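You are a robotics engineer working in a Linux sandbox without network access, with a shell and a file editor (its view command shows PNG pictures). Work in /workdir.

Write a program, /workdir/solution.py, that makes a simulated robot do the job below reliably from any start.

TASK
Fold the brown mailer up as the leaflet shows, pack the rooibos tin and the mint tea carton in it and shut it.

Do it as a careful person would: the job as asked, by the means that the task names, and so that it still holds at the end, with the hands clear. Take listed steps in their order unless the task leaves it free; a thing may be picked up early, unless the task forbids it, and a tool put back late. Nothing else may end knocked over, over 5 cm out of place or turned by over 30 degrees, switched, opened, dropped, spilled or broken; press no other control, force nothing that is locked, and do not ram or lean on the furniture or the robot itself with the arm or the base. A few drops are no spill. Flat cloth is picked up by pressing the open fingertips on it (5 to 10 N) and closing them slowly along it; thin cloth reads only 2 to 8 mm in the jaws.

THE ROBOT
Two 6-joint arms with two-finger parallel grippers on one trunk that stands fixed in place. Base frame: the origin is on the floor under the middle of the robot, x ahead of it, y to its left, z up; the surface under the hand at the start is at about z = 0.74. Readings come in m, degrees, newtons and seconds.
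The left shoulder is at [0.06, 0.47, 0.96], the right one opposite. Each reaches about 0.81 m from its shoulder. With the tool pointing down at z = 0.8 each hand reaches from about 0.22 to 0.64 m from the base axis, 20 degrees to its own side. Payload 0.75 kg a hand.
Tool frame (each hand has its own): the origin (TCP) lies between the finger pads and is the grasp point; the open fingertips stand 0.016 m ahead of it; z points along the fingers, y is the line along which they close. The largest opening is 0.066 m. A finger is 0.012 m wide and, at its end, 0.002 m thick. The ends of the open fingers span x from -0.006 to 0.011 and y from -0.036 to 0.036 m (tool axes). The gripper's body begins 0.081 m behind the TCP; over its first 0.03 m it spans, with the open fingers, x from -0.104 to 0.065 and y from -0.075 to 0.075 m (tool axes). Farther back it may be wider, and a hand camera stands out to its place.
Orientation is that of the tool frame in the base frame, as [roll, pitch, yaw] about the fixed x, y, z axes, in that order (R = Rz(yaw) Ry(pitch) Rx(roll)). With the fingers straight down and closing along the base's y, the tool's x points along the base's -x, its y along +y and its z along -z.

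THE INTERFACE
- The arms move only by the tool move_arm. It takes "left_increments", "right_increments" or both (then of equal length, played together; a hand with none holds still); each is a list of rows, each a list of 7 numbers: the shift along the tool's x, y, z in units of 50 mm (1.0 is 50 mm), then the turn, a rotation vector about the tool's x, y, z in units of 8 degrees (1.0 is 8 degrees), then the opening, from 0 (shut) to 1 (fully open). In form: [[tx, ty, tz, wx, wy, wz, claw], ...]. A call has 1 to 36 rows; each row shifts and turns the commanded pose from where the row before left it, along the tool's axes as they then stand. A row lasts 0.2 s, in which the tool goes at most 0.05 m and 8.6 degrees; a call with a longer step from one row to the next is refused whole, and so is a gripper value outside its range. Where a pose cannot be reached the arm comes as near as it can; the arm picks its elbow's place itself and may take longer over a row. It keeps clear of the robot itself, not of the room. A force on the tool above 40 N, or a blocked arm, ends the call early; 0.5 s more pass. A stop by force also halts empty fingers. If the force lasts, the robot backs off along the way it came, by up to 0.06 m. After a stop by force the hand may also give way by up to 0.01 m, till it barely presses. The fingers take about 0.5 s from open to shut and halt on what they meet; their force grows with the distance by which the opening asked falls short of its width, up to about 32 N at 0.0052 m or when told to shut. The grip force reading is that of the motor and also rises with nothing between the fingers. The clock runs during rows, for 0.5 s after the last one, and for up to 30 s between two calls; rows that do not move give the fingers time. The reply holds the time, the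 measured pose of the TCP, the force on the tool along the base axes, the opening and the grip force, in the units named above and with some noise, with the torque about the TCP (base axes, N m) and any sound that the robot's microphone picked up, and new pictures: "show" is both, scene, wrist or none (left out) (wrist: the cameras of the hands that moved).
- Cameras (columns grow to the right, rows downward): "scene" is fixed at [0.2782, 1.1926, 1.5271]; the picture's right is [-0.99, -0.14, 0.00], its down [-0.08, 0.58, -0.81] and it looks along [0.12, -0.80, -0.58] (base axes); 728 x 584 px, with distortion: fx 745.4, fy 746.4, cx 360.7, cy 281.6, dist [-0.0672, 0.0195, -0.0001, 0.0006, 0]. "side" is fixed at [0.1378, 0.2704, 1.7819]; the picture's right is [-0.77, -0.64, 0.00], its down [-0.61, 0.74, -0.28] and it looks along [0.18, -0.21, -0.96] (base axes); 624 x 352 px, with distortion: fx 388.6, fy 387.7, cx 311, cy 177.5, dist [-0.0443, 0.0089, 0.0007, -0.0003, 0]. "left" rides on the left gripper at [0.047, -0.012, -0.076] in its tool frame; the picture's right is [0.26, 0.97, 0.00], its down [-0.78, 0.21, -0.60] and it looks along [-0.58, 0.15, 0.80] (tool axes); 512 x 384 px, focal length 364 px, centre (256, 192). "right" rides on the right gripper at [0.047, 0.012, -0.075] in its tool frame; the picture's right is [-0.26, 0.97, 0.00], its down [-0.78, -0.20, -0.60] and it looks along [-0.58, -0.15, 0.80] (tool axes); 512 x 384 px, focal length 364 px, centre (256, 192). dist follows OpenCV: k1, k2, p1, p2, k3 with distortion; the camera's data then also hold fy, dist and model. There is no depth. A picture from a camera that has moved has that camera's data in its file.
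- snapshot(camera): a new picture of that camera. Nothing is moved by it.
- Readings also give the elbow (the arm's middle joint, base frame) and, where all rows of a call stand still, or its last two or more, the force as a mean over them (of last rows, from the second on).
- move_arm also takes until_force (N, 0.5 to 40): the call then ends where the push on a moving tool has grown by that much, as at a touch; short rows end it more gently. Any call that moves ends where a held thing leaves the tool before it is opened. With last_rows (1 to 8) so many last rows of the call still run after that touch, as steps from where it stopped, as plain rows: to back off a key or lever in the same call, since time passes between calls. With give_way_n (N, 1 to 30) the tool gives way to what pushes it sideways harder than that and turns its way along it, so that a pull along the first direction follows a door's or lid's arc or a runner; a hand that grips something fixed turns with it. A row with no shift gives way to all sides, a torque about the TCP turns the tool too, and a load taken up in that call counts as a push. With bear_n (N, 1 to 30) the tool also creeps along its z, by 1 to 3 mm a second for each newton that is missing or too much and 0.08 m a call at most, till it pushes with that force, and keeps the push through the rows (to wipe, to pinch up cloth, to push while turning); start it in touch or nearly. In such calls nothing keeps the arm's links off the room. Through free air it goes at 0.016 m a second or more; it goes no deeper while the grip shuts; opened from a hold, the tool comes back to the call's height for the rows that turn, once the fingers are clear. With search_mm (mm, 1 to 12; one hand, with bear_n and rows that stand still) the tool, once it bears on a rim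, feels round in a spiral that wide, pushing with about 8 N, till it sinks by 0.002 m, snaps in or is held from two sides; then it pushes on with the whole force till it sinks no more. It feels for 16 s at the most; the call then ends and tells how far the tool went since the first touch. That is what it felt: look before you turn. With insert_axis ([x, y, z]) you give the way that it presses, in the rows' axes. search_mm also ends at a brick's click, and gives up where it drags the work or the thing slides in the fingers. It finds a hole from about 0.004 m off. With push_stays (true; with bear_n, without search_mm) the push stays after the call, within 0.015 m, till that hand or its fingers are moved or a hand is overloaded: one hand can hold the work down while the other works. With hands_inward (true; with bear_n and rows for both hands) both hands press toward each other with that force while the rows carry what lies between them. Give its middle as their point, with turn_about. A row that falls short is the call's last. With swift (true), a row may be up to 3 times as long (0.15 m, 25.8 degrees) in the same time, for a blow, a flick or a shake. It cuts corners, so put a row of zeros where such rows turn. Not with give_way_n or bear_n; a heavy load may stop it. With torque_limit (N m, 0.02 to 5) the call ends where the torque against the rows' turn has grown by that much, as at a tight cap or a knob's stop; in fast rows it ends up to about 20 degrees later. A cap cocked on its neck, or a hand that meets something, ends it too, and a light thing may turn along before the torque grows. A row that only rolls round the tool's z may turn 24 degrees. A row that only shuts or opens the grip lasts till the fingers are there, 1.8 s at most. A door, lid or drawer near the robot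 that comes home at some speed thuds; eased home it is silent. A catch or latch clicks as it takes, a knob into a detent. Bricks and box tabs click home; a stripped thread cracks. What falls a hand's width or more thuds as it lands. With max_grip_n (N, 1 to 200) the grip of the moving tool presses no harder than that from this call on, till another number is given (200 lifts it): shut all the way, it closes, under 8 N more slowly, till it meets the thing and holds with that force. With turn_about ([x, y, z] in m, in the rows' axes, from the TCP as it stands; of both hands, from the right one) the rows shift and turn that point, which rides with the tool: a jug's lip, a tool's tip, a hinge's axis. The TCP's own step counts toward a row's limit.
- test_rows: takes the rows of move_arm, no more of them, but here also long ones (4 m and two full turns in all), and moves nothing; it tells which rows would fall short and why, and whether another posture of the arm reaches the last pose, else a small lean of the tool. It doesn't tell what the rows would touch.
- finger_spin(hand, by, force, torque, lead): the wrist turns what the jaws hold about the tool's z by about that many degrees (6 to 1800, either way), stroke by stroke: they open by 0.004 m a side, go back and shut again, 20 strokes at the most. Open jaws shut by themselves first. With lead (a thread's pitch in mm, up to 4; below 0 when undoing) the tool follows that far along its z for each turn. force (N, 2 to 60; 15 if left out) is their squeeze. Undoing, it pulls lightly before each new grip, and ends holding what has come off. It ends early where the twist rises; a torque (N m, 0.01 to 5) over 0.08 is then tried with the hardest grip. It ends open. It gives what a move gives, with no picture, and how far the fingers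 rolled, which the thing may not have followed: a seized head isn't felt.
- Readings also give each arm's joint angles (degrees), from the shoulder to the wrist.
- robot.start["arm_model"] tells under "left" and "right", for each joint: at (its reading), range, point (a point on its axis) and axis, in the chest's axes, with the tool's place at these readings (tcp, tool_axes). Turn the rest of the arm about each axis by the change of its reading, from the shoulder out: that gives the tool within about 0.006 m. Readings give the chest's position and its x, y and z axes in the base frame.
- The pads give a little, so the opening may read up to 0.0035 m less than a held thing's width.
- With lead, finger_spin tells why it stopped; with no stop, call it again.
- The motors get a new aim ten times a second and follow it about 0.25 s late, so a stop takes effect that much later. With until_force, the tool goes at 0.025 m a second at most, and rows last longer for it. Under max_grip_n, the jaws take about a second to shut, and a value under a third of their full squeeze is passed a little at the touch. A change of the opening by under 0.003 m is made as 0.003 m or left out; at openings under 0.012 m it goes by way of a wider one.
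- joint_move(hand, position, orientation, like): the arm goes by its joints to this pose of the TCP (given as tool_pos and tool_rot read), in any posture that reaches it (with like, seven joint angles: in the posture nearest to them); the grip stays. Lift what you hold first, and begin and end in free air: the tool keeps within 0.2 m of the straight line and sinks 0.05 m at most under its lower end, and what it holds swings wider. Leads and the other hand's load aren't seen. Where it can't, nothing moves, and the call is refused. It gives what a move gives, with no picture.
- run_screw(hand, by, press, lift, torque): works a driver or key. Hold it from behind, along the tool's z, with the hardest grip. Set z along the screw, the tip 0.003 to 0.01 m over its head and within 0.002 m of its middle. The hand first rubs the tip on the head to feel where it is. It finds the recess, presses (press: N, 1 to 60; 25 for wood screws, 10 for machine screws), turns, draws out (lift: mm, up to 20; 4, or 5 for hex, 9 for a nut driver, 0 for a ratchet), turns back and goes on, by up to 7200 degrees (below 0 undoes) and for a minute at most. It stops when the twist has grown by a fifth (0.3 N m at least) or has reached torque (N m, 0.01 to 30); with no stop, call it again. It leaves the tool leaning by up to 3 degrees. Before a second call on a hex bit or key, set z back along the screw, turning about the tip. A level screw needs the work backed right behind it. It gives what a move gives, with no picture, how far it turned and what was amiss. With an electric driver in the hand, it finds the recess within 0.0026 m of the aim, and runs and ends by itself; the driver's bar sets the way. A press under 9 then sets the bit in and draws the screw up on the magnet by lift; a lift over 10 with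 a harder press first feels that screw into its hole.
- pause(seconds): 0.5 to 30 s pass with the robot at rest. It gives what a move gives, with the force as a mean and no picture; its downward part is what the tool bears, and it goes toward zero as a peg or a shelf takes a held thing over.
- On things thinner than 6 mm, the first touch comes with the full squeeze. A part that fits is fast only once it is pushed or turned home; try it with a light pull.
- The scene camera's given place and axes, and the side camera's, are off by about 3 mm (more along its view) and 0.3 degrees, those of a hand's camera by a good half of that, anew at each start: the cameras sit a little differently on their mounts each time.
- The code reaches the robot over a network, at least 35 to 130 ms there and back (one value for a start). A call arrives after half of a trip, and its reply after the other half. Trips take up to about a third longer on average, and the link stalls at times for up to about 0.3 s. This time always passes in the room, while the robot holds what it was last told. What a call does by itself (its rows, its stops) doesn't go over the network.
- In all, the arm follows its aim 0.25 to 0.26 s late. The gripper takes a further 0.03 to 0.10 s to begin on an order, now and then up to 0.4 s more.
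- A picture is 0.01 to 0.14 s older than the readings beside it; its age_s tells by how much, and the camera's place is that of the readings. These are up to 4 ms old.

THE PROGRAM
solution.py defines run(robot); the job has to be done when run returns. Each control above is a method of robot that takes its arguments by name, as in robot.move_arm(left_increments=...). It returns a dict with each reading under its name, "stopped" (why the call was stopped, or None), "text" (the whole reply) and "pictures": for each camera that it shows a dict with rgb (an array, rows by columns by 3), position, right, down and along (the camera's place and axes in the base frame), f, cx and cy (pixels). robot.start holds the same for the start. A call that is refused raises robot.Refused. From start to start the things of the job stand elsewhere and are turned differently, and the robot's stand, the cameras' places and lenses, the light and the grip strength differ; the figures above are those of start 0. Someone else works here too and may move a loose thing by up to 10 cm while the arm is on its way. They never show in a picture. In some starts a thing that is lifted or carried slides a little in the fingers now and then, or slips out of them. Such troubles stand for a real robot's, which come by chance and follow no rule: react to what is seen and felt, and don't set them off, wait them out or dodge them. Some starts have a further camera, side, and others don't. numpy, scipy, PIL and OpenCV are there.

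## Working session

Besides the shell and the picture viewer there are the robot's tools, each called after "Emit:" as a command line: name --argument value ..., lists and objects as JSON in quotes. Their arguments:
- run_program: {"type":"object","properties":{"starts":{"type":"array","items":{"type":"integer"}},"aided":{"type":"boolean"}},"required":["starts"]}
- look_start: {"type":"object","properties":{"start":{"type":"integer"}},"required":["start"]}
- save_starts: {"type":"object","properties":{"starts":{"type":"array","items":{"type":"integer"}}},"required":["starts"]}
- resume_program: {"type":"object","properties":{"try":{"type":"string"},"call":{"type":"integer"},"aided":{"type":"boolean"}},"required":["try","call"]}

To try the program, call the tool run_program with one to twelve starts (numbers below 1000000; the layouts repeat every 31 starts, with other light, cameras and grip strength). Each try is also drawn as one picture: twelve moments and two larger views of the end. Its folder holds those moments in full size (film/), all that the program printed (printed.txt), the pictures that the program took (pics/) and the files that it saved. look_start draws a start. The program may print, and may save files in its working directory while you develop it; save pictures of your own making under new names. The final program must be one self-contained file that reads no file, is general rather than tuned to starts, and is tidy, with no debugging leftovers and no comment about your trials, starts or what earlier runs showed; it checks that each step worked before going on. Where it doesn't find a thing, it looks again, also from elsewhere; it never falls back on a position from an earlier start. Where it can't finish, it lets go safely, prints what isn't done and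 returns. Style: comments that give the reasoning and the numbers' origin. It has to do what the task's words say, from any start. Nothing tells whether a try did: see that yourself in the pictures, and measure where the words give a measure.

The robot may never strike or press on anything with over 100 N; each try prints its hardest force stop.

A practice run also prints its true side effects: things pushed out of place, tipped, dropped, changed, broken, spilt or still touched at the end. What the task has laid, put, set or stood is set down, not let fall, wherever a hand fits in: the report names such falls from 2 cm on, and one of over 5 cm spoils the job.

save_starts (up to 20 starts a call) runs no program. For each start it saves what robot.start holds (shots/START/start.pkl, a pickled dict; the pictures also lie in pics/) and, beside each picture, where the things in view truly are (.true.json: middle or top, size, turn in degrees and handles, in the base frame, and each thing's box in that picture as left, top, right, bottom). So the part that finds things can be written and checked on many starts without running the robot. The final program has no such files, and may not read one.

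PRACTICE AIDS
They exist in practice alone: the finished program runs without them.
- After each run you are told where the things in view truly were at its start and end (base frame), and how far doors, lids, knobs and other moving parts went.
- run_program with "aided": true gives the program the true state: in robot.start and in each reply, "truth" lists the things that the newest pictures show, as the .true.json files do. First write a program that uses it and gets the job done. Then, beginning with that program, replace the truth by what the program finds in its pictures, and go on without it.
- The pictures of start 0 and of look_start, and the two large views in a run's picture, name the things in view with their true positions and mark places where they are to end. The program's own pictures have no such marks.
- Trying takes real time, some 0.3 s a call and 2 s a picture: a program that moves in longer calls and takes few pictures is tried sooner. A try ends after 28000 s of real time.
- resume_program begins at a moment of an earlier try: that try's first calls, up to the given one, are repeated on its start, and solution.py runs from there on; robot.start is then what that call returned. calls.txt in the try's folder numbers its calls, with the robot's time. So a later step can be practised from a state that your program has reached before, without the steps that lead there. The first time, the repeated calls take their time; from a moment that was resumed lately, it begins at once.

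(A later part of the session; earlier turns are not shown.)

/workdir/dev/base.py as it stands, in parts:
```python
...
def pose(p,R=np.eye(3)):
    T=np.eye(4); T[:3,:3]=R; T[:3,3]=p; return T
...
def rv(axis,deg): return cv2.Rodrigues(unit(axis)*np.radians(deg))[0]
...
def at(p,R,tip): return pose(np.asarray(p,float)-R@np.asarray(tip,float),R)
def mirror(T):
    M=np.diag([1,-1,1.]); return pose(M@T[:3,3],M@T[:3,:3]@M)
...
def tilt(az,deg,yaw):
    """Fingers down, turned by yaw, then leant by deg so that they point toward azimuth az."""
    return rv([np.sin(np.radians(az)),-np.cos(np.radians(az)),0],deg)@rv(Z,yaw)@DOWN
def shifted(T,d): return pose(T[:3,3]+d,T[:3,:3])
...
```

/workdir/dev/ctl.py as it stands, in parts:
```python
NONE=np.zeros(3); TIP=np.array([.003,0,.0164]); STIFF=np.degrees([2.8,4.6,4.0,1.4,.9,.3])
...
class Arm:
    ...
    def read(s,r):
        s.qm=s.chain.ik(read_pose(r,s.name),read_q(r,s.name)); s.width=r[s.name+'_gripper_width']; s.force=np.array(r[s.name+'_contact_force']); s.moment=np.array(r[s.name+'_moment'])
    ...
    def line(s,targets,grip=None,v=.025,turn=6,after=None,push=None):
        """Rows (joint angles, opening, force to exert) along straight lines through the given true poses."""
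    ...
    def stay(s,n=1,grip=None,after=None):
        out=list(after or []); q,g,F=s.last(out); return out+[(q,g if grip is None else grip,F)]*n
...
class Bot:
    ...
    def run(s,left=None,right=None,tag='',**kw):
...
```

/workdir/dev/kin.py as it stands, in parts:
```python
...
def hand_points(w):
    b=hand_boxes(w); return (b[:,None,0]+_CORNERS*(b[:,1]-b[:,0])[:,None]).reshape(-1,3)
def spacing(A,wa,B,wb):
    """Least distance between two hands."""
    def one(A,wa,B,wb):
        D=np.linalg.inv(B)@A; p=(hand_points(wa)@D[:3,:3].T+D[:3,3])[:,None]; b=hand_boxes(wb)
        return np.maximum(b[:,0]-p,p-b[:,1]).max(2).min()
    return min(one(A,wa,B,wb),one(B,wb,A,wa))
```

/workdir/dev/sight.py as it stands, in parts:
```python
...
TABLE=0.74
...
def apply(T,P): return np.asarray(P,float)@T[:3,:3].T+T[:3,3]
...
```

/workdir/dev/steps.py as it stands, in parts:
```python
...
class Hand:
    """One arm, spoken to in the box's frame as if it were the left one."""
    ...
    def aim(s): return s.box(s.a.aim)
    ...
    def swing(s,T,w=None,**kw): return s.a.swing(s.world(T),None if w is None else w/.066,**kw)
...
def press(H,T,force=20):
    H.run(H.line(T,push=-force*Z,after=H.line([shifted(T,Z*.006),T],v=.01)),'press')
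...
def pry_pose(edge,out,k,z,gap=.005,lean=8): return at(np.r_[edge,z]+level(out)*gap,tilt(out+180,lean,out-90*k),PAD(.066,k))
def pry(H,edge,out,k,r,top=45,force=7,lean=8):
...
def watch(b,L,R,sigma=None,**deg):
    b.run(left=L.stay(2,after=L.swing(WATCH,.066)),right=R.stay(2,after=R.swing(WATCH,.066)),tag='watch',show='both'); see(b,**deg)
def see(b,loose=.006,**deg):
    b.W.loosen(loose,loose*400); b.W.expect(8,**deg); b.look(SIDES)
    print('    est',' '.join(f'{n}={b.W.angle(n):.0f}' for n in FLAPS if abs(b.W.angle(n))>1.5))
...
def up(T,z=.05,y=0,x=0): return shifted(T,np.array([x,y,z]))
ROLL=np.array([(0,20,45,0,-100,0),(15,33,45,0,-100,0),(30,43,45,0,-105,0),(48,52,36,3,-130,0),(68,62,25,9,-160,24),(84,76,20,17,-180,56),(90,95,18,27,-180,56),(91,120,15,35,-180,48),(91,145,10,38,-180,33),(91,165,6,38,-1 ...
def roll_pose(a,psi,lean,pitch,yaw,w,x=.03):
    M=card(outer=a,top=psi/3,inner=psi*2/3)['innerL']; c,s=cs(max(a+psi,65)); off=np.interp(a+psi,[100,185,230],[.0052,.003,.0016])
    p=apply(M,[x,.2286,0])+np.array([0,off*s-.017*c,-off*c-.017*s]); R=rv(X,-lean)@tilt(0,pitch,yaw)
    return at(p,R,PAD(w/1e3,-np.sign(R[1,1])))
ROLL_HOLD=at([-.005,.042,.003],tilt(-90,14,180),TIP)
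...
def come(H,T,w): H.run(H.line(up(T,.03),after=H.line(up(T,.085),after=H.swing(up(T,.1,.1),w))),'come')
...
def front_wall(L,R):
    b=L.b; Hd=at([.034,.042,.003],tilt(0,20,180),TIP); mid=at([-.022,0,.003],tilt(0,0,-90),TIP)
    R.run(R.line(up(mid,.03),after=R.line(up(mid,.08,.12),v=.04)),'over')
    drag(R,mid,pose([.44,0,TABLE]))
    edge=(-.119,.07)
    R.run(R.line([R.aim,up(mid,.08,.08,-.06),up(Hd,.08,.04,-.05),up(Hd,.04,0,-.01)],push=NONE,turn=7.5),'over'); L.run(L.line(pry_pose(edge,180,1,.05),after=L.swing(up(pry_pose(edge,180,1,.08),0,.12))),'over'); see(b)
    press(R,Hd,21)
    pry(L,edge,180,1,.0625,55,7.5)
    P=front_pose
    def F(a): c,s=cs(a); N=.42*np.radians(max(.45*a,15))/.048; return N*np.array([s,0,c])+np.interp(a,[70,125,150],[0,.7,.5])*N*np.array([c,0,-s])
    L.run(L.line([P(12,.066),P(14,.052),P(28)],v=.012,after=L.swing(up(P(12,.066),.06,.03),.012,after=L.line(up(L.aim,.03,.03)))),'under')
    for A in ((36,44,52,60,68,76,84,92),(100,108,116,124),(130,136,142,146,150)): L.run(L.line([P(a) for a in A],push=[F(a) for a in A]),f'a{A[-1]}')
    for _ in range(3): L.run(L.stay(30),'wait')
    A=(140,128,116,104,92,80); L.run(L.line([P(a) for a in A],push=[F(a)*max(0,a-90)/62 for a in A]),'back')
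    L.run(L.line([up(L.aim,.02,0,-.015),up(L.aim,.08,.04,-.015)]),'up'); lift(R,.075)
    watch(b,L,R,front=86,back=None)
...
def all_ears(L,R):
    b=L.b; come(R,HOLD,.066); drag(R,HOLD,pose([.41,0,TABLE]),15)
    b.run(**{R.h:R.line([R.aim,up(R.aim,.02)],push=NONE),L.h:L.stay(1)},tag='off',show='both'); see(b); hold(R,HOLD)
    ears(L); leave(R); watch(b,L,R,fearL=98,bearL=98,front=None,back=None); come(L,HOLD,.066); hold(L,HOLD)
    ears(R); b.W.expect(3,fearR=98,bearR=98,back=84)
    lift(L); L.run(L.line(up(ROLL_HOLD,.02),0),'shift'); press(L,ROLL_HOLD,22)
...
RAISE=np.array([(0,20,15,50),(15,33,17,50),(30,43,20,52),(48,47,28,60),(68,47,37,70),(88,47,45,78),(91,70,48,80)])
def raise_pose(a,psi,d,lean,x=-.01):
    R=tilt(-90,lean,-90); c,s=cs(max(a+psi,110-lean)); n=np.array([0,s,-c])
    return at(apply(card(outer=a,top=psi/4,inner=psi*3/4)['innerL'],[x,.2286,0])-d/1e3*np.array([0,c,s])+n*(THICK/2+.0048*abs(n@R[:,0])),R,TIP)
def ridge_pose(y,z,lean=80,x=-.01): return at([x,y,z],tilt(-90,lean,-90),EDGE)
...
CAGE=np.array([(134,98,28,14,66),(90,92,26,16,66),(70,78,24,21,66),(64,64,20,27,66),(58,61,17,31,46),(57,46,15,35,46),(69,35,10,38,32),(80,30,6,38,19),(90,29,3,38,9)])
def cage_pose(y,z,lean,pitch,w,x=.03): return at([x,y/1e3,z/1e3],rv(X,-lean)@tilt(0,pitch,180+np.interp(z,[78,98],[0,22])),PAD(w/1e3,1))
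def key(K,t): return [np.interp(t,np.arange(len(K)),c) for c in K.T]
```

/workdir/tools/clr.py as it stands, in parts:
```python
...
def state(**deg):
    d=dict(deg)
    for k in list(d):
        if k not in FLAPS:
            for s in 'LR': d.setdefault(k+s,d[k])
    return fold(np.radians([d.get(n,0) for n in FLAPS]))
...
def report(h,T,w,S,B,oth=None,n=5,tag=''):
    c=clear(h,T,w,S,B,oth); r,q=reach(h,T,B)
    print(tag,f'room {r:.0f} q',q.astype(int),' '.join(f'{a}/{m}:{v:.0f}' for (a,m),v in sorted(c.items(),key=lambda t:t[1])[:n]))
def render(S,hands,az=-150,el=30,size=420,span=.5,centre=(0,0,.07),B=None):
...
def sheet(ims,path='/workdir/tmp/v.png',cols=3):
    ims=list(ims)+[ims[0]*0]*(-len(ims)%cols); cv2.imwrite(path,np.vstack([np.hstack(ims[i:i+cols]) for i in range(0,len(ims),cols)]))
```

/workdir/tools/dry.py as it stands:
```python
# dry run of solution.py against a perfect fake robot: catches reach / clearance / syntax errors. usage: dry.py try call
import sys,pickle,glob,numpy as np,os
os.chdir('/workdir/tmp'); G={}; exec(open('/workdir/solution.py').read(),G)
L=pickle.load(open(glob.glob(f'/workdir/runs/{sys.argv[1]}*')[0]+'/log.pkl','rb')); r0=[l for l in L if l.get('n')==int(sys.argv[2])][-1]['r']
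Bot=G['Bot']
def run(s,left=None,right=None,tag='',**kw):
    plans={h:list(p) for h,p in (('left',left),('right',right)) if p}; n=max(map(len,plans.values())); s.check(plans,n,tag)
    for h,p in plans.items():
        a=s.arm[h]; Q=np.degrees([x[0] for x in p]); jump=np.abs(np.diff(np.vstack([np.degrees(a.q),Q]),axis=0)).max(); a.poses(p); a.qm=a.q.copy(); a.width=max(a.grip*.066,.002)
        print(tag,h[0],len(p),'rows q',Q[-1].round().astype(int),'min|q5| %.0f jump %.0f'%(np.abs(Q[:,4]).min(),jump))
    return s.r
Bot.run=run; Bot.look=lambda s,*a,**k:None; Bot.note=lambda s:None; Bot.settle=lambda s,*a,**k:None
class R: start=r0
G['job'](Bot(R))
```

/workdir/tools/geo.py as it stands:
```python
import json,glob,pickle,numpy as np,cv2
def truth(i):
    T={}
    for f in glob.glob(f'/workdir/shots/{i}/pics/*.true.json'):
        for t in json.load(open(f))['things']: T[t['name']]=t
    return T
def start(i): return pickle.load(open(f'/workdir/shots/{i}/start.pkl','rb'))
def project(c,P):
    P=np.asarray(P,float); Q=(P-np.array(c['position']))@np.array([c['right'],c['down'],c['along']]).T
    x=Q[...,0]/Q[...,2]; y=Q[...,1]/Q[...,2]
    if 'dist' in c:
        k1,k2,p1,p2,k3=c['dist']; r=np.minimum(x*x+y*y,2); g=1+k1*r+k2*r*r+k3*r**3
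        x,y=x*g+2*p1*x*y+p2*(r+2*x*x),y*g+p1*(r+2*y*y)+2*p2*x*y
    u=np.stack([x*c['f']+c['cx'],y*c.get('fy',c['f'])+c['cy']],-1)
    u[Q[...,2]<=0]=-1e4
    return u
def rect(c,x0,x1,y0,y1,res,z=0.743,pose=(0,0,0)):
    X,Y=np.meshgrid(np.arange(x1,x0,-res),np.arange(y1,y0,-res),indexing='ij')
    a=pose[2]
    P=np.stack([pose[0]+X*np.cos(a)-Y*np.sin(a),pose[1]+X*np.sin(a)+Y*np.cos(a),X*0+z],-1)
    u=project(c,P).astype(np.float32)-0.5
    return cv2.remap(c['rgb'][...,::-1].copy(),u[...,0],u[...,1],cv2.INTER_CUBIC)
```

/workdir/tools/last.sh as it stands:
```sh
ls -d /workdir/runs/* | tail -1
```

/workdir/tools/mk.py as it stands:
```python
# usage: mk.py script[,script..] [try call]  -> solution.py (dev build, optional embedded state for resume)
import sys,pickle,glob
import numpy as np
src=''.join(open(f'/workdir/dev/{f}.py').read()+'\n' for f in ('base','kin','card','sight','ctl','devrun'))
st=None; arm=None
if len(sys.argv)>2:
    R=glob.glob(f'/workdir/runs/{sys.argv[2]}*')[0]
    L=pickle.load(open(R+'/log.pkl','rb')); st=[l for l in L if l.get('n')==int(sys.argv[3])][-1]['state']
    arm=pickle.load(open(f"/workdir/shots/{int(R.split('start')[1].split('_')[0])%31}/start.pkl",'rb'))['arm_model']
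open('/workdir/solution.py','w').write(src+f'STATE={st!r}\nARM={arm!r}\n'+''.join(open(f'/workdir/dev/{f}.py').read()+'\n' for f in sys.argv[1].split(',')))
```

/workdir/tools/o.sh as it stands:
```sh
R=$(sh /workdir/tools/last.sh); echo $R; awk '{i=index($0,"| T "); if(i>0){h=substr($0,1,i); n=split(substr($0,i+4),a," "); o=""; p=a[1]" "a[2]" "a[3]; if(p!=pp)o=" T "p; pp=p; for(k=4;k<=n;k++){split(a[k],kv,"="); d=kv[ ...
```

```bash
cd /workdir
tail -4 runs/046_start18/out.txt | cut -c1-200; grep -n "^#10[01]" runs/046_start18/out.txt | cut -c1-200
cat > dev/e29.py <<'EOF'
def job(b):
    O,H=Hand(b,'left'),Hand(b,'right')
    H.run(H.line(cage_pose(90,33,10,38,9),.012),'lean10')
    H.run(H.stay(3,0),'pinch')
    O.run(O.line([O.aim,up(O.aim,.02,.005),up(O.aim,.08,.03),up(O.aim,.11,.12)],push=NONE),'leave')
    for lean in (5,0,-5,-10,-15,-20):
        T=cage_pose(90,33,lean,38,9); H.run(H.stay(2,after=H.line(T,push=-Z*10)),f'lean{lean}'); print(b.r['right_grasp_force'],b.r['right_gripper_width'],H.a.moment)
    H.run(H.stay(5,.03,after=H.line(cage_pose(90,33,-5,38,9),push=NONE)),'open')
EOF
python3 tools/mk.py steps,e29 046 101
```

```text
#99 roll8 r 21 -83 47 e 3 2 5 F -4 -6 6 w33 | T 408 -2 0 back=86 bearL=99 bearR=89 front=4 innerR=132 outerR=89 topR=11
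   CLOSE roll10: hands 6
#100 roll10 r 21 -90 43 e 3 5 8 F -1 1 6 w10 | T 408 -2 0 back=86 bearL=99 bearR=90 front=4 innerR=125 outerR=90 topR=51
#101 pinch r 20 -91 42 e 3 4 7 F 6 6 6 w9 | T 408 -2 0 back=86 bearL=99 bearR=90 front=4 innerR=120 outerR=90 topR=59
87:#100 roll10 r 21 -90 43 e 3 5 8 F -1 1 6 w10 | T 408 -2 0 back=86 bearL=99 bearR=90 front=4 innerR=125 outerR=90 topR=51
88:#101 pinch r 20 -91 42 e 3 4 7 F 6 6 6 w9 | T 408 -2 0 back=86 bearL=99 bearR=90 front=4 innerR=120 outerR=90 topR=59
```

Emit:
resume_program --try "046_start18" --call 101 --aided true

```text
start 18: the program ran to its end; ended at 355 s after 10 calls; force stops 0; side effects: mailer right side is still touched; mailer right inner is still touched; picture: runs/058_start18/film.png
truly, at the start (base frame, m): brown mailer middle [0.304, -0.007, 0.741], turned -88.0 degrees; rooibos tin middle [0.378, 0.31, 0.749], turned -57.0 degrees; brown mailer inside top [0.308, -0.006, 0.743], turned -88.0 degrees; mint tea carton middle [0.396, -0.294, 0.749], turned 32.0 degrees; brown mailer right back ear middle [0.396, -0.123, 0.741], turned to 0.0 degrees (shut 90.0, open 0.0); brown mailer right wall top middle [0.311, -0.171, 0.741], turned to 0.0 degrees (shut 90.0, open 0.0); brown mailer right inner wall middle [0.312, -0.206, 0.741], turned to 0.0 degrees (shut 90.0, open 0.0); brown mailer right outer wall middle [0.31, -0.137, 0.741], turned to -0.0 degrees (shut 90.0, open 0.0); brown mailer right lid wing middle [0.483, -0.11, 0.741], turned to 0.0 degrees (shut 90.0, open 0.0); brown mailer right front ear middle [0.223, -0.13, 0.741], turned to -0.0 degrees (shut 90.0, open 0.0); brown mailer left inner wall middle [0.296, 0.192, 0.741], turned to 0.0 degrees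 (shut 90.0, open 0.0); brown mailer back wall middle [0.392, -0.003, 0.741], turned to -0.0 degrees (shut 90.0, open 0.0); brown mailer left wall top middle [0.298, 0.158, 0.741], turned to 0.0 degrees (shut 90.0, open 0.0); brown mailer left back ear middle [0.386, 0.117, 0.741], turned to 0.0 degrees (shut 90.0, open 0.0); brown mailer left outer wall middle [0.299, 0.123, 0.741], turned to -0.0 degrees (shut 90.0, open 0.0); brown mailer lid middle [0.479, 0.0, 0.741], turned to -0.0 degrees (shut 90.0, open 0.0)
truly, at the end (base frame, m): brown mailer middle [0.415, -0.014, 0.742], turned -93.0 degrees; rooibos tin middle [0.378, 0.31, 0.749], turned -57.0 degrees; brown mailer inside top [0.419, -0.014, 0.743], turned -93.0 degrees; mint tea carton middle [0.393, -0.282, 0.749], turned 33.0 degrees; brown mailer right inner wall middle [0.411, -0.095, 0.782], turned to 104.9 degrees (shut 90.0, open 0.0); brown mailer right back ear middle [0.444, -0.111, 0.774], turned to 89.2 degrees (shut 90.0, open 0.0); brown mailer right outer wall middle [0.411, -0.113, 0.773], turned to 88.1 degrees (shut 90.0, open 0.0); brown mailer right wall top middle [0.411, -0.112, 0.807], turned to 48.7 degrees (shut 90.0, open 0.0); brown mailer right lid wing middle [0.475, -0.127, 0.86], turned to -0.1 degrees (shut 90.0, open 0.0); brown mailer back wall middle [0.474, -0.017, 0.773], turned to 85.8 degrees (shut 90.0, open 0.0); brown mailer left lid wing middle [0.484, 0.093, 0.86], turned to 2.6 degrees (shut 90.0, open 0.0); brown mailer right front ear middle [0.323, -0.13, 0.744], turned to 1.3 degrees (shut 90.0, open 0.0); brown mailer lid middle [0.48, -0.017, 0.859], turned to -0.2 degrees (shut 90.0, open 0.0); brown mailer left wall top middle [0.423, 0.151,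 0.742], turned to 0.0 degrees (shut 90.0, open 0.0); brown mailer left inner wall middle [0.424, 0.185, 0.742], turned to -0.0 degrees (shut 90.0, open 0.0); brown mailer left back ear middle [0.453, 0.079, 0.773], turned to 91.3 degrees (shut 90.0, open 0.0)
truly, parts that move: brown mailer right back ear turns from 90 (shut) to 0 (open) degrees: 0 at the start, 0 to 100.5 on the way, 89.2 at the end; brown mailer right wall top turns from 90 (shut) to 0 (open) degrees: 0 at the start, -0.9 to 69 on the way, 48.7 at the end; brown mailer right inner wall turns from 90 (shut) to 0 (open) degrees: 0 at the start, 0 to 131.8 on the way, 104.9 at the end; brown mailer right outer wall turns from 90 (shut) to 0 (open) degrees: -0 at the start, -0 to 90.9 on the way, 88.1 at the end; brown mailer right lid wing turns from 90 (shut) to 0 (open) degrees: 0 at the start, -0.1 to 0 on the way, -0.1 at the end; brown mailer right front ear turns from 90 (shut) to 0 (open) degrees: -0 at the start, -0 to 5.4 on the way, 1.3 at the end; brown mailer left inner wall turns from 90 (shut) to 0 (open) degrees: 0 at the start, 0 to 0 on the way, -0 at the end; brown mailer back wall turns from 90 (shut) to 0 (open) degrees: -0 at the start, -0 to 86.2 on the way, 85.8 at the end
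```

```bash
cd /workdir; sh tools/o.sh 40 220
```

```text
/workdir/runs/058_start18
#102 lean10 r 14 -92 41 e -3 4 -2 F 7 15 -11 w13 | T 407 -2 0 back=86 bearL=98 bearR=90 front=4 innerR=123 outerR=90 topR=54
#103 pinch r 14 -92 41 e -3 4 -2 F 7 16 -4 w10 |
#104 leave l -3 164 129 e 2 -1 0 F 8 -6 -4 w0 | T 412 -5 0 TILT8 bearL=91 fearR=5 innerR=119 topR=61 wingL=3
#105 lean5 r 18 -98 41 e 0 -2 -2 F -5 -6 9 w8 | T 411 -7 0 TILT3
33.4 0.008 [ 0.03 -0.31  0.15]
#106 lean0 r 17 -96 41 e 0 -2 -3 F -4 -7 8 w8 | T 410 -7 0
33.0 0.008 [ 0.3  -0.19  0.22]
#107 lean-5 r 17 -95 41 e 0 -2 -3 F -4 -7 10 w8 |
33.2 0.0085 [0.79 0.3  0.12]
#108 lean-10 r 17 -94 42 e -1 -1 -3 F -6 -9 8 w10 | T 410 -6 0 innerR=117 topR=63
33.3 0.0097 [ 1.36 -0.24  0.25]
#109 lean-15 r 18 -92 45 e 1 0 0 F -6 -11 10 w12 | T 411 -5 0 TILT1
32.6 0.0117 [1.88 0.12 0.42]
#110 lean-20 r 18 -89 45 e 0 1 0 F -5 -10 11 w15 | T 412 -2 -1 TILT2 innerR=111 topR=69
33.3 0.0148 [ 1.86 -0.36  0.35]
#111 open r 19 -95 46 e 2 -2 2 F 6 10 -6 w30 | T 415 -14 -3 innerR=105 outerR=88 topR=49
```

```bash
cd /workdir
cat runs/052_start18/out.txt | cut -c1-200 | head -12; ls runs/052_start18; sed -n 60,84p runs/046_start18/out.txt | cut -c1-190; cat runs/049_start18/out.txt | cut -c1-200 | head -24
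```

```text
#104 wait r -10 -91 76 e 0 2 -2 F -9 -12 27 w62 | T 408 -2 0 back=86 bearL=99 front=4 innerR=6 outerR=92 topR=89
#105 off r -10 -183 109 e 0 0 0 F 7 3 -8 w62 | T 408 -2 0 back=86 bearL=99 front=4 innerR=20 outerR=52 topR=50 wingL=3
#106 cage r 25 -149 106 e 1 -1 1 F -6 -6 3 w30 | T 408 -2 0 back=86 bearL=99 bearR=98 front=4 innerR=20 outerR=52 topR=50
#107 roll3 r 21 -70 90 e 1 10 20 F -6 2 20 w56 | T 408 -2 0 back=86 bearL=99 bearR=98 front=4 innerR=20 outerR=90 topR=75 wingL=3
    0.1
   CLOSE roll5: hands 5
#108 roll5 r 22 -69 86 e 4 18 43 F -1 1 4 w41 stopped in row 6 (left hand): the force on the tool passed i|   ODD {'stops so far': '1, the hardest at 40 N', 'stopped in row 6 (left hand)': 'the force 
T 410 0 1 back=86 bearL=98 bearR=131 front=4 innerR=15 outerR=92 topR=76 wingL=3
EXC Failed('stopped: stopped in row 6 (left hand): the force on the tool passed its limit at 40 N (the readings are from after the stop); the commanded pose is now the measured one') ['job:657', 'run:
calls.txt
film
film.png
log.pkl
out.txt
pics
printed.txt
solution.py
#80 pinch r -57 -93 49 e 1 -2 -1 F 6 3 -8 w0 | T 409 -4 -1 back=86 bearL=99 bearR=-16 front=4
#81 out r -55 -176 59 e -1 -1 0 F 6 4 -8 w60 | T 409 -4 -1 back=86 bearL=99 bearR=-16 front=4
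#82 over r 111 -198 63 e 1 -1 0 F -10 -1 3 w60 | T 409 -4 -1 back=86 bearL=99 bearR=-16 front=4 wingL=3
#83 behind r 109 -147 29 e 1 0 1 F -8 -4 4 w50 | T 409 -4 -1 back=86 bearL=99 bearR=-16 front=4 wingL=3
#84 sweep r 56 -140 30 e 1 -2 -1 F 11 2 -8 w50 | T 409 -4 -1 back=87 bearL=99 bearR=42 front=4
#85 sweep r 45 -95 47 e 1 -1 1 F -7 -6 6 w50 | T 409 -4 -1 back=81 bearL=99 bearR=110 front=4
#86 pinch r 57 -95 48 e 0 0 1 F -9 -3 6 w5 | T 409 -4 -1 back=86 bearL=99 bearR=172 front=4
#87 out r 52 -178 58 e 0 0 -1 F 8 3 -7 w60 | T 409 -4 -1 back=86 bearL=99 bearR=98 front=4 wingL=3
#88 watch r -1 -251 120 e -1 -1 0 F 10 3 -4 w66 | T 409 -4 -1 back=86 bearL=99 bearR=98 front=4 wingL=3
#89 lift l -13 18 41 e 2 -2 1 F -1 1 -4 w66 | T 409 -4 -1 back=86 bearL=99 bearR=98 front=4 wingL=3
#90 shift l -5 46 40 e 3 0 1 F 9 -11 -4 w0 | T 409 -4 -1 back=86 bearL=99 bearR=98 front=4 wingL=3
#91 press l -7 48 18 e 1 2 -1 F 12 -12 24 w0 | T 409 -4 -1 back=86 bearL=99 bearR=98 front=4 wingL=3
#92 over r -13 -203 52 e 2 0 1 F -7 -5 4 w66 | T 408 -4 -1 back=86 bearL=99 bearR=98 front=4 wingL=3
    look [(40, 52)] [405.3  -4.1  -0.3]
    est front=86 back=84 lid=-3 fearL=104 bearL=95 wingL=4 fearR=97 bearR=98
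#93 feel r -15 -197 20 e 0 -3 -1 F -7 -14 10 w66 | T 408 -4 -1 back=86 bearL=99 bearR=98 front=4 wingL=3
    edge at [-0.8 -1.2 -0.5]
#94 pry r -15 -161 80 e 0 5 3 F 0 -2 -4 w66 | T 408 -3 0 back=86 bearL=99 bearR=98 front=4 innerR=17
#95 free r -14 -201 77 e 1 -1 0 F 9 6 -5 w66 | T 408 -3 0 back=86 bearL=99 bearR=98 front=4 innerR=17
    look [(49, 70)] [405.4  -5.    0.1]
    est front=86 back=84 lid=-3 fearL=104 bearL=95 wingL=4 fearR=97 bearR=98 topR=3 innerR=13
#96 under r 34 -238 22 e 4 -6 3 F -8 -10 9 w0 | T 408 -2 0 back=86 bearL=99 bearR=98 front=4 innerR=17 wingL=3
#97 roll4 r 24 -114 115 e 3 -1 3 F -6 -6 3 w24 | T 408 -2 0 back=86 bearL=99 bearR=98 front=4 innerR=36 outerR=73 topR=10 wingL=3
#98 roll6 r 23 -84 77 e 3 -2 3 F 2 0 5 w56 | T 408 -2 0 back=86 bearL=99 bearR=100 front=4 innerR=77 outerR=91 topR=15
   CLOSE roll8: hands 4
#96 under r -4 -235 20 e 2 -3 1 F -7 -7 7 w0 | T 408 -3 0 back=86 bearL=99 bearR=98 front=4 innerR=15 wingL=3
#97 raise3 r -9 -159 98 e 1 -2 1 F -7 -4 4 w0 | T 408 -2 0 back=86 bearL=99 bearR=98 front=4 innerR=36 outerR=46 topR=10
#98 raise5 r -8 -107 94 e 2 0 3 F -5 -4 8 w62 | T 408 -2 0 back=86 bearL=99 bearR=98 front=4 innerR=26 outerR=88 topR=6
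#99 raise6 r -8 -101 91 e 2 0 5 F -7 -6 9 w62 | T 408 -2 0 back=86 bearL=99 bearR=106 front=4 innerR=30 outerR=91 topR=10
#100 ridge6 r -9 -95 82 e 1 3 0 F -2 -3 11 w62 | T 408 -2 0 back=85 bearL=99 bearR=114 front=4 innerR=39 outerR=92 topR=45
    [0.28 0.15 0.15] [-9.  80.5 71.3]
#101 ridge10 r -10 -93 79 e 0 4 -3 F -3 -3 12 w62 | T 408 -2 0 back=85 bearL=99 bearR=108 front=4 innerR=29 outerR=91 topR=66
    [0.32 0.22 0.12] [-10.4  78.5  67.7]
#102 ridge14 r -10 -92 77 e 0 3 -3 F -6 -8 19 w62 | T 408 -2 0 back=85 bearL=99 bearR=113 front=4 innerR=16 outerR=92 topR=83
    [ 0.31  0.26 -0.04] [-10.4  77.2  66.2]
#103 ridge18 r -10 -92 76 e 0 2 -2 F -8 -10 26 w62 | T 408 -2 0 back=86 bearL=99 bearR=114 front=4 innerR=8 outerR=92 topR=88
    [0.34 0.42 0.31] [-10.1  77.2  65.5]
#104 ridge22 r -10 -91 76 e 0 1 -1 F -8 -11 34 w62 | T 408 -2 0 back=86 bearL=99 bearR=114 front=4 innerR=4 outerR=92 topR=90
    [0.41 0.57 0.77] [-10.   77.   65.2]
```

```bash
cd /workdir; cat tools/env.py | head -60; cat tools/clr.py; cat tmp/c4.py
```

```text
import sys; sys.path.insert(0,'/workdir/tools')
STATE=None
for f in ('base','kin','card','sight','ctl','devrun'): exec(open(f'/workdir/dev/{f}.py').read())
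from geo import project,rect,truth,start; from mont import mont; from plot import plot
import glob
def load(run): return pickle.load(open(glob.glob(f'/workdir/runs/{run}*')[0]+'/log.pkl','rb'))
def views_of(W,r,names=None):
    return [W.view(n,p,*((W.chain[n].ik(read_pose(r,n),read_q(r,n)),r[n+'_gripper_width']) if n in SIDES else ())) for n,p in r['pictures'].items() if names is None or n in names]
def overlay(W,v,zoom=1.5,x=None,gamma=.8):
    im=cv2.resize((255*(v.pic['rgb'][...,::-1]/255.)**gamma).astype(np.uint8),None,fx=zoom,fy=zoom,interpolation=cv2.INTER_CUBIC)
    P,k,u,n,c=W.edges(v,W.x if x is None else x); e,ok=W.search(v,u,n,3)
    for p,g in zip(u,ok&(abs(e)<1.3)): cv2.circle(im,tuple(np.int32(((p+.5)*zoom-.5)*8)),8,(0,255,0) if g else (0,0,255),-1,cv2.LINE_AA,3)
    return im
def world_at(l,st):
    W=World({h:Chain(start(st%31)['arm_model'][h]) for h in SIDES}); W.__dict__.update(pickle.loads(l['state'])['w']); return W
def true_state(r,prev=None):
    """box pose (x,y,yaw rad) fitted to all pivots and middles, and hinge angles"""
    from scipy.optimize import least_squares
    A=dict(prev or {}); A.update(true_angles(r)); t={x['name']:x for x in r['truth']}; S=fold(np.radians([A.get(f,0) for f in FLAPS])); P=[];Q=[]
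    for x in r['truth']:
        n=TRUE.get(x['name'][13:])
        if n and 'pivot' in x and PANELS[n][0]=='base': P.append([PANELS[n][1][0]/1e3,PANELS[n][1][1]/1e3]); Q.append(x['pivot'][:2])
        if n and n.startswith('inner') : P.append(apply(S[n],[0,.199*(1 if n[-1]=='L' else -1),0])[:2]); Q.append(x['centre'][:2])
    m=t.get('brown mailer')
    if m is None: return None,A
    P.append([0,0]); Q.append(m['centre'][:2]); P,Q=np.array(P),np.array(Q)
    f=lambda x:np.r_[(P@rv(Z,np.degrees(x[2]))[:2,:2].T+x[:2]-Q).ravel(),.06*(x[2]-np.radians(m['yaw']+90))]
    return least_squares(f,[*m['centre'][:2],np.radians(m['yaw']+90)]).x,A
# exec after env.py: clearance of a hand (box frame poses) against card, table, stand, other hand; simple renderer
from scipy.spatial import ConvexHull
def _bx(x,y,z): return np.array([(a,b,c) for a in x for b in y for c in z],float)
def hand_parts(w):
    w=w*500; P={}
    for n,k in (('f+',1),('f-',-1)):
        P[n]=np.vstack([_bx((-1.7,7.8),(w,w+3.3),(16.4,)),_bx((-18.2,17.4),(w+4.5,w+22.6),(-30,)),_bx((-26,24),(w+5,w+32),(-55,-70))])*[1,k,1]
    P['rail']=_bx((-35,27),(-77,77),(-112,-70)); P['motor']=_bx((-35,25),(-25,25),(-215,-112)); P['dummy']=_bx((-112,-35),(-22,22),(-150,-93)); P['cam']=_bx((27,63),(-32,32),(-97,-72))
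    return {n:p/1e3 for n,p in P.items()}
_HC={}
def hand_geo(w):
    k=round(w*1e3)
    if k not in _HC:
        G={}
        for n,p in hand_parts(k/1e3).items():
            H=ConvexHull(p); E={tuple(sorted((s[i],s[i-1]))) for s in H.simplices for i in range(3)}
            pts=np.vstack([np.linspace(p[a],p[b],int(np.linalg.norm(p[a]-p[b])/(.003 if n[0]=='f' else .008))+2) for a,b in E])
            G[n]=(p,np.unique(H.equations.round(6),axis=0),pts,H)
        _HC[k]=G
    return _HC[k]
_PP={n:np.vstack([np.linspace(a,b,int(np.linalg.norm(a-b)/.002)+2) for a,b in zip(p,np.roll(p,-1,0))]) for n,p in OUTLINE.items()}
def state(**deg):
    d=dict(deg)
    for k in list(d):
        if k not in FLAPS:
            for s in 'LR': d.setdefault(k+s,d[k])
    return fold(np.radians([d.get(n,0) for n in FLAPS]))
CH={h:Chain(start(23)['arm_model'][h]) for h in SIDES}
def clear(h,T,w,S,B,oth=None):
    """dict (part,thing)->mm"""
    G=hand_geo(w); out={}; I=inv(T)
    for n,(p,eq,pts,_) in G.items():
        Q=apply(T,pts); out[n,'table']=Q[:,2].min(); A=apply(B,Q)
        out[n,'stand']=np.maximum(A[:,0]-.178,np.maximum(A[:,2]-.833,.783-A[:,2])).min()
        for m,M in S.items():
            q=apply(inv(M),Q); N,c=SIDES_OF[m]; d1=np.hypot(np.maximum((q[:,:2]@N.T-c).max(1),0),np.maximum(abs(q[:,2])-THICK/2,0)).min()
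            e=apply(I@M,_PP[m]); d2=(e@eq[:,:3].T+eq[:,3]).max(1).min()-THICK/2
            ins=(q[:,:2]@N.T-c).max(1)<0
            if d1<.002 and ins.any() and q[ins,2].min()<0<q[ins,2].max(): d1=-min(-q[ins,2].min(),q[ins,2].max())-THICK/2
            out[n,m]=min(d1,d2) if d2<.002 else d1
        if oth is not None:
            J=inv(oth[0]); q=apply(J,Q); out[n,'other']=min((q@e2[:,:3].T+e2[:,3]).max(1).min() for _,e2,_,_ in hand_geo(oth[1]).values())
    return {k:v*1e3 for k,v in out.items()}
def reach(h,T,B):
    q=CH[h].posture(B@T); ok=gap(CH[h].fk(q),B@T)[0]<1e-4
    return (CH[h].room(q) if ok else -99),np.degrees(q).round()
def report(h,T,w,S,B,oth=None,n=5,tag=''):
    c=clear(h,T,w,S,B,oth); r,q=reach(h,T,B)
    print(tag,f'room {r:.0f} q',q.astype(int),' '.join(f'{a}/{m}:{v:.0f}' for (a,m),v in sorted(c.items(),key=lambda t:t[1])[:n]))
def render(S,hands,az=-150,el=30,size=420,span=.5,centre=(0,0,.07),B=None):
    f=-np.array([np.cos(np.radians(el))*np.cos(np.radians(az)),np.cos(np.radians(el))*np.sin(np.radians(az)),np.sin(np.radians(el))]); r=unit(np.cross(f,Z)); d=np.cross(f,r)
    im=np.full((size,size,3),(150,180,150),np.uint8); zb=np.full((size,size),9.); yy,xx=np.mgrid[:size,:size]
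    def poly(P,col,edge=True):
        Q=(P-centre)@np.array([r,d,f]).T; u=Q[:,:2]/span*size+size/2; n=np.cross(Q[1]-Q[0],Q[-1]-Q[0]) if len(P)==3 else np.linalg.svd(Q-Q.mean(0))[2][2]; n=unit(n)
        if abs(n[2])<1e-3: return
        m=np.zeros((size,size),np.uint8); cv2.fillPoly(m,[np.int32(u*8)],1,8,3)
        if edge: cv2.polylines(m,[np.int32(u*8)],True,2,1,8,3)
        z=Q[0,2]-(n[0]*((xx-size/2)*span/size-Q[0,0])+n[1]*((yy-size/2)*span/size-Q[0,1]))/n[2]; z=z.clip(Q[:,2].min(),Q[:,2].max()); k=(m>0)&(z<zb+1e-4)
        im[k]=np.array(col)*(.45+.55*abs(n@unit([.4,-.5,-.75]))); im[k&(m==2)]=(20,30,50); zb[k]=z[k]
    for n,M in S.items(): poly(apply(M,OUTLINE[n]),(110,170,230))
    if B is not None: poly(apply(inv(B),np.array([(.178,-.5,.833),(.178,.5,.833),(0,.5,.833),(0,-.5,.833)])),(90,90,90))
    for (T,w),col in zip(hands,((230,140,120),(120,140,240),(120,240,140))):
        for p,_,_,H in hand_geo(w).values():
            for s in H.simplices: poly(apply(T,p[s]),col,False)
    return im
def sheet(ims,path='/workdir/tmp/v.png',cols=3):
    ims=list(ims)+[ims[0]*0]*(-len(ims)%cols); cv2.imwrite(path,np.vstack([np.hstack(ims[i:i+cols]) for i in range(0,len(ims),cols)]))
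exec(open('/workdir/tools/env.py').read()); exec(open('/workdir/tools/clr.py').read()); exec(open('/workdir/dev/steps.py').read())
B=pose([.41,0,TABLE]); ims=[]; Hd=mirror(ROLL_HOLD); base=dict(front=86,back=86,fearL=90,bearL=90,fearR=90,bearR=90,outerR=90,topR=90,innerR=90)
for k,a in zip(CAGE,[(52,50,20),(65,55,22),(70,65,28),(74,72,34),(90,66,30),(90,85,35),(90,92,54),(90,85,80),(90,78,102)]):
    T=cage_pose(*k); S=state(**base,outerL=a[0],topL=a[1],innerL=a[2])
    report('left',T,k[4]/1e3,S,B,(Hd,0),tag=f'{k[:2]} {(apply(T,PAD(k[4]/1e3,-1))*1e3).round()}',n=6)
```

```bash
cd /workdir; python3 - <<'EOF'
s=open('dev/steps.py').read()
old=s[s.index("    R.run(R.line([R.aim,up(mid,.08,.08,-.06)"):s.index("    P=front_pose")]
new='''    H0=at([-.025,.042,.003],tilt(0,0,180),TIP)
    R.run(R.line([R.aim,up(mid,.08,.08,-.06),up(H0,.08,.04,-.02),up(H0,.04)],push=NONE,turn=7.5),'over'); L.run(L.line(pry_pose(edge,180,1,.05),after=L.swing(up(pry_pose(edge,180,1,.08),0,.12))),'over'); see(b)
    press(R,H0,18)
    pry(L,edge,180,1,.0625,55,8)
    R.run(R.line([R.aim,up(R.aim,.02),up(Hd,.02)],push=NONE),'shift'); press(R,Hd,20)
'''
s=s.replace(old,new)
s+='''def side(H,O):
    b=H.b; edge=(-.012,.2286); H.run(H.swing(pry_pose(edge,90,-1,.03),.066),'over'); see(H.b)
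    pry(H,edge,90,-1,.067,57); see(H.b,.002,**{'inner'+H.S:14,'top'+H.S:5})
    T=roll_pose(*ROLL[0],x=-.005); H.run(H.line([up(T,.004,.025),up(T,0,.008),T],v=.008,after=H.swing(up(T,.05,.04),0)),'under')
    K=lambda t:raise_pose(*key(RAISE,t))
    rows=H.line([roll_pose(*key(ROLL,t),x=-.005) for t in np.arange(0,2,.25)+.25],v=.008)
    H.run(H.line([K(t) for t in np.arange(2,3,.25)+.25],v=.008,after=rows),'raise3')
    for i,j in ((3,5),(5,6)):
        H.run(H.line([K(t) for t in np.arange(i,j,.25)+.25],.062,v=.008),f'raise{j}')
    for y,z,fy,fz in ((.083,.0715,3,6),(.082,.071,6,10),(.080,.070,8,14),(.079,.068,6,18)):
        H.run(H.stay(3,after=H.line(ridge_pose(y,z),push=np.array([0,-fy,-fz]))),f'ridge{fz}')
    H.run(H.stay(15),'wait')
    H.run(H.line([H.aim,up(H.aim,.02,.01),up(H.aim,.035,.05),up(H.aim,.035,.095)],push=NONE,v=.012),'off')
    T=cage_pose(*CAGE[0]); H.run(H.line(T,after=H.swing(up(T,.01,.03),.066),v=.01),'cage')
    for i,j in ((0,3),(3,4),(4,6)):
        rows=None
        for t in np.arange(i,j,.25)+.25: k=key(CAGE,t); rows=H.line(cage_pose(*k),k[4]/1e3,after=rows,v=.008)
        H.run(rows,f'roll{j}')
    H.run(H.line(cage_pose(76,33,6,38,30)),'centre')
    H.run(H.stay(6,0),'pinch'); T=cage_pose(90,33,3,38,9)
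    for f in (0,8,14):
        H.run(H.stay(3,after=H.line(T,push=Z*f)),f'up{f}')
        if H.a.width<.0105: break
    H.run(H.line(T,push=-Z*10),'down')
    O.run(O.line([O.aim,up(O.aim,.02,.005),up(O.aim,.08,.03),up(O.aim,.11,.12)],push=NONE),'leave'); n=0
    for lean in range(-3,-22,-3):
        r=H.run(H.stay(2,after=H.line(cage_pose(90,33,lean,38,9))),f'lean{lean}'); n+=r.get('heard','').count('click')
        if n>=2: break
    H.run(H.stay(4,.035,after=H.line(H.aim,push=NONE)),'open')
    H.run(H.line([H.aim@pose([0,0,-.06]),up(H.aim@pose([0,0,-.07]),.03,.06)]),'out')
'''
open('dev/steps.py','w').write(s)
EOF
cat > dev/e25.py <<'EOF'
def job(b):
    L,R=Hand(b,'left'),Hand(b,'right')
    front_wall(L,R); all_ears(L,R); side(R,L)
    watch(b,L,R,outerR=90,topR=90,innerR=90,fearR=90,bearR=90,front=None,back=None)
    come(R,ROLL_HOLD,0); press(R,ROLL_HOLD,22); side(L,R)
    watch(b,L,R,outerL=90,topL=90,innerL=90,fearL=90,bearL=90,front=None,back=None)
EOF
python3 tools/mk.py steps,e25 044 32; python3 tools/dry.py 044 32 | grep -v "rows q" | head -30
```

```text
    est back=89 lid=-3 wingL=4
   CLOSE press: hands 8
   CLOSE feel: hands -0
    edge at [4. 0. 0.]
   CLOSE pry: hands -7Traceback (most recent call last):
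  File "/workdir/tools/dry.py", line 14, in <module>
    G['job'](Bot(R))
    ~~~~~~~~^^^^^^^^
  File "<string>", line 684, in job
  File "<string>", line 605, in front_wall
  File "<string>", line 517, in pry
  File "<string>", line 503, in run
  File "/workdir/tools/dry.py", line 7, in run
    plans={h:list(p) for h,p in (('left',left),('right',right)) if p}; n=max(map(len,plans.values())); s.check(plans,n,tag)
                                                                                                       ~~~~~~~^^^^^^^^^^^^^
  File "<string>", line 441, in check
Failed: pry: hands would collide [0.44 0.   0.  ]
```

```bash
cd /workdir; cat > tmp/c5.py <<'EOF'
exec(open('/workdir/tools/env.py').read()); exec(open('/workdir/tools/clr.py').read()); exec(open('/workdir/dev/steps.py').read())
B=pose([.44,0,TABLE]); ims=[]; S=state(back=88)
T=pry_pose((-.119,.07),180,1,0); print(T)
for x,y,pit,lean,w in ((-.025,.042,0,0,.066),(-.02,.05,0,8,.066),(-.01,.05,0,8,.066),(0,.05,8,8,.066),(-.025,.06,0,10,0)):
    H0=mirror(at([x,y,.003],rv(X,-lean)@tilt(0,pit,180),TIP))
    print(x,y,pit,lean,[round(spacing(shifted(T,np.array(d)),.066,H0,w)*1e3) for d in ((0,0,0),(.008,0,.03),(.03,0,.05))]); report('right',H0,w,S,B,n=4)
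H0=mirror(at([-.025,.042,.003],tilt(0,0,180),TIP))
sheet([render(S,[(T,.066),(H0,.066)],az=a,el=e,B=B) for a,e in ((-150,30),(180,89),(90,5))])
EOF
python3 tmp/c5.py
```

```text
[[-0.     -0.9903  0.1392 -0.0936]
 [-1.      0.     -0.      0.073 ]
 [ 0.     -0.1392 -0.9903  0.0208]
 [ 0.      0.      0.      1.    ]]
-0.025 0.042 0 0 [8, 1, 11]
 room 15 q [  51   55   59    0   66 -129] f+/base:0 f-/base:0 f+/table:3 f-/table:3
-0.02 0.05 0 8 [14, 6, 3]
 room 20 q [  48   50   70    7   54 -136] f+/base:-5 f+/table:-2 f-/base:5 f-/table:8
-0.01 0.05 0 8 [24, 16, 5]
 room 19 q [  47   51   67    7   56 -137] f+/base:-5 f+/table:-2 f-/base:5 f-/table:8
0 0.05 8 8 [21, 9, 10]
 room 21 q [  48   49   72   -1   47 -131] f+/base:-5 f+/table:-3 f-/base:4 f-/table:7
-0.025 0.06 0 10 [9, 12, 14]
 room 23 q [  47   47   76    9   50 -139] f+/base:0 f-/base:0 f+/table:2 f-/table:3
```

View /workdir/tmp/v.png

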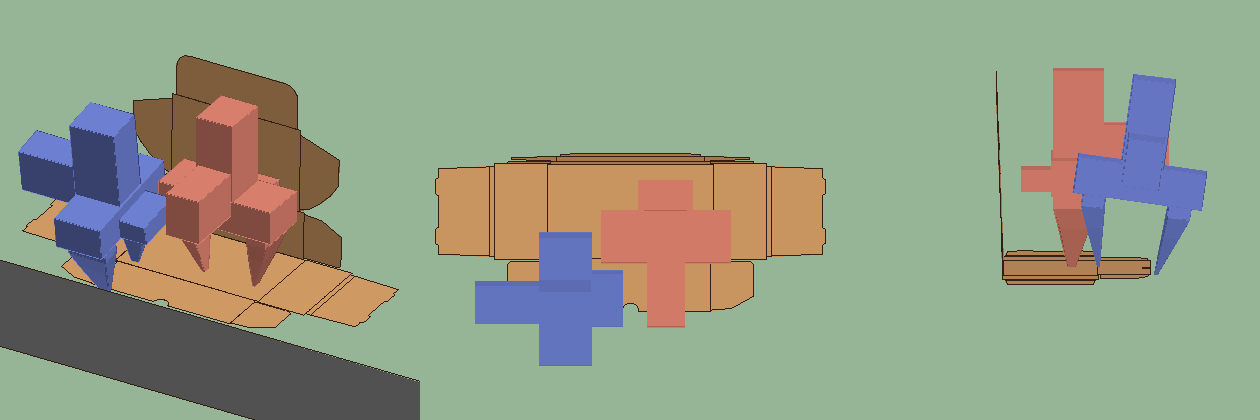

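```bash
cd /workdir; for r in 045 046 029; do echo $r; grep -B2 -A5 "feel l" runs/${r}_start18/out.txt | head -9 | cut -c1-170; done
```

```text
045
    est back=89 lid=-3 wingL=4
#38 press r 25 -42 18 e 0 0 1 F 8 12 24 w66 | T 432 5 1 back=82 bearR=-17
#39 feel l -87 73 20 e -2 0 -1 F -23 16 11 w66 | T 432 4 1 back=82 bearR=-17
    edge at [ 1.3  0.4 -1. ]
#40 pry l -86 73 20 e -23 0 -49 F -2 4 1 w66 stopped in row 3 (right hand): the force on the tool passed |   ODD {'stops so far': '1, the hardest at 40 N', 'stopped in ro
T 433 3 0 back=82 bearR=-17
EXC Failed('stopped: stopped in row 3 (right hand): the force on the tool passed its limit at 40 N (the readings are from after the stop); the commanded pose is now the m
046
    est back=89 lid=-3 wingL=4
#38 press r 27 -44 18 e 2 -2 1 F 13 16 21 w66 | T 434 3 -1 back=82 bearR=-17
#39 feel l -87 73 20 e -3 0 -1 F -21 17 12 w66 | T 434 2 -1 back=82 bearR=-17
    edge at [ 1.2  1.2 -1.1]
#40 pry l -52 77 67 e 11 4 -2 F -4 5 2 w66 | T 438 1 -2 back=82 bearR=-17 front=4 wingL=3
#41 free l -95 73 70 e 3 0 1 F 6 -10 -4 w66 | T 438 1 -2 back=82 bearR=-17 front=4
#42 under l -107 69 37 e 3 -1 2 F 0 0 -5 w12 | T 437 1 -2 back=82 bearR=-17 front=4
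#43 a92 l -62 81 63 e 9 7 0 F 0 -2 3 w12 | T 437 1 -2 back=82 bearL=-17 bearR=-17 front=4
029
```

```bash
cd /workdir; cat > tmp/c5.py <<'EOF'
exec(open('/workdir/tools/env.py').read()); exec(open('/workdir/tools/clr.py').read()); exec(open('/workdir/dev/steps.py').read())
B=pose([.44,0,TABLE]); ims=[]; S=state(back=88)
T=pry_pose((-.119,.03),180,1,0); report('left',T,.066,S,B,n=4)
for x,y,lean,w in ((-.028,.02,20,.04),(-.028,.02,30,.04),(-.028,.01,35,.04),(-.028,.0,40,.04),(-.028,.03,25,.04)):
    H0=mirror(at([x,y,.003],tilt(-90,lean,-90),[-.0017,0,.0164]))
    print(x,y,lean,[round(spacing(shifted(T,np.array(d)),.066,H0,w)*1e3) for d in ((0,0,0),(.008,0,.03),(.03,0,.05))]); report('right',H0,w,S,B,n=7)
EOF
python3 tmp/c5.py
```

```text
 room 21 q [ 59  46  77  -9  53 154] f+/table:-0 f+/front:5 f-/front:6 f-/base:7
-0.028 0.02 20 [-13, -17, -18]
 room 21 q [ 47  49  75  20  43 -56] f+/base:-3 f-/base:-3 f+/table:-0 f-/table:-0 f+/front:3 rail/lid:9 rail/wingR:10
-0.028 0.02 30 [2, -15, -9]
 room 23 q [ 44  47  83  39  35 -76] f+/base:-5 f-/base:-5 f+/table:-2 f-/table:-2 f+/front:2 rail/back:8 rail/lid:8
-0.028 0.01 35 [2, -12, -12]
 room 22 q [ 44  48  84  50  33 -86] f+/base:-5 f-/base:-5 f+/table:-2 f-/table:-2 f+/front:1 rail/back:8 rail/lid:8
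-0.028 0.0 40 [1, -8, -8]
 room 21 q [ 43  49  85  61  32 -97] f+/base:-6 f-/base:-6 f+/table:-3 f-/table:-3 f+/front:0 rail/back:8 rail/lid:8
-0.028 0.03 25 [-2, -18, -10]
 room 24 q [ 45  46  82  30  38 -67] f+/base:-4 f-/base:-4 f+/table:-1 f-/table:-1 f+/front:3 rail/wingR:8 rail/lid:9
```

```bash
cd /workdir; cat > tmp/c5.py <<'EOF'
exec(open('/workdir/tools/env.py').read()); exec(open('/workdir/tools/clr.py').read()); exec(open('/workdir/dev/steps.py').read())
import itertools
B=pose([.44,0,TABLE]); S=state(back=88); res=[]
for py,pl,x,y,pit,yaw in itertools.product((.02,.035,.05,.065),(0,12,24),(-.01,0,.01),(.02,.035,.05),(0,8),(180,170,160)):
    T=pry_pose((-.119,py),180,1,0); c=np.array([-.124,py,0]); T=pose(c,rv(X,-pl))@pose(-c)@T
    H0=mirror(at([x,y,.003],tilt(0,pit,yaw),TIP))
    d=min(spacing(shifted(T,np.array(d)),.066,H0,.066) for d in ((0,0,0),(.008,0,.03),(.027,0,.05)))
    p=apply(H0,hand_points(.066)); lid=.055-p[:,0].max()
    if d>.005 and lid>.003: res.append((round(py+y,3),x,py,pl,y,pit,yaw,round(d*1e3),round(lid*1e3)))
for r in sorted(res)[:16]: print(r)
print([r for r in sorted(res) if r[3]==0][:6])
EOF
python3 tmp/c5.py
```

```text
(0.085, -0.01, 0.035, 24, 0.05, 0, 180, 9, 5)
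(0.085, -0.01, 0.035, 24, 0.05, 8, 180, 8, 18)
(0.085, -0.01, 0.05, 24, 0.035, 0, 180, 9, 5)
(0.085, -0.01, 0.05, 24, 0.035, 8, 180, 8, 18)
(0.085, -0.01, 0.065, 24, 0.02, 0, 180, 9, 5)
(0.085, -0.01, 0.065, 24, 0.02, 8, 180, 8, 18)
(0.085, 0, 0.035, 24, 0.05, 8, 180, 8, 8)
(0.085, 0, 0.05, 24, 0.035, 8, 180, 8, 8)
(0.085, 0, 0.065, 24, 0.02, 8, 180, 8, 8)
(0.1, -0.01, 0.05, 12, 0.05, 0, 180, 14, 5)
(0.1, -0.01, 0.05, 12, 0.05, 8, 180, 8, 18)
(0.1, -0.01, 0.05, 24, 0.05, 0, 180, 15, 5)
(0.1, -0.01, 0.05, 24, 0.05, 8, 160, 16, 11)
(0.1, -0.01, 0.05, 24, 0.05, 8, 170, 13, 13)
(0.1, -0.01, 0.05, 24, 0.05, 8, 180, 8, 18)
(0.1, -0.01, 0.065, 12, 0.035, 0, 180, 14, 5)
[(0.115, -0.01, 0.065, 0, 0.05, 0, 180, 14, 5), (0.115, 0, 0.065, 0, 0.05, 8, 180, 8, 8)]
```

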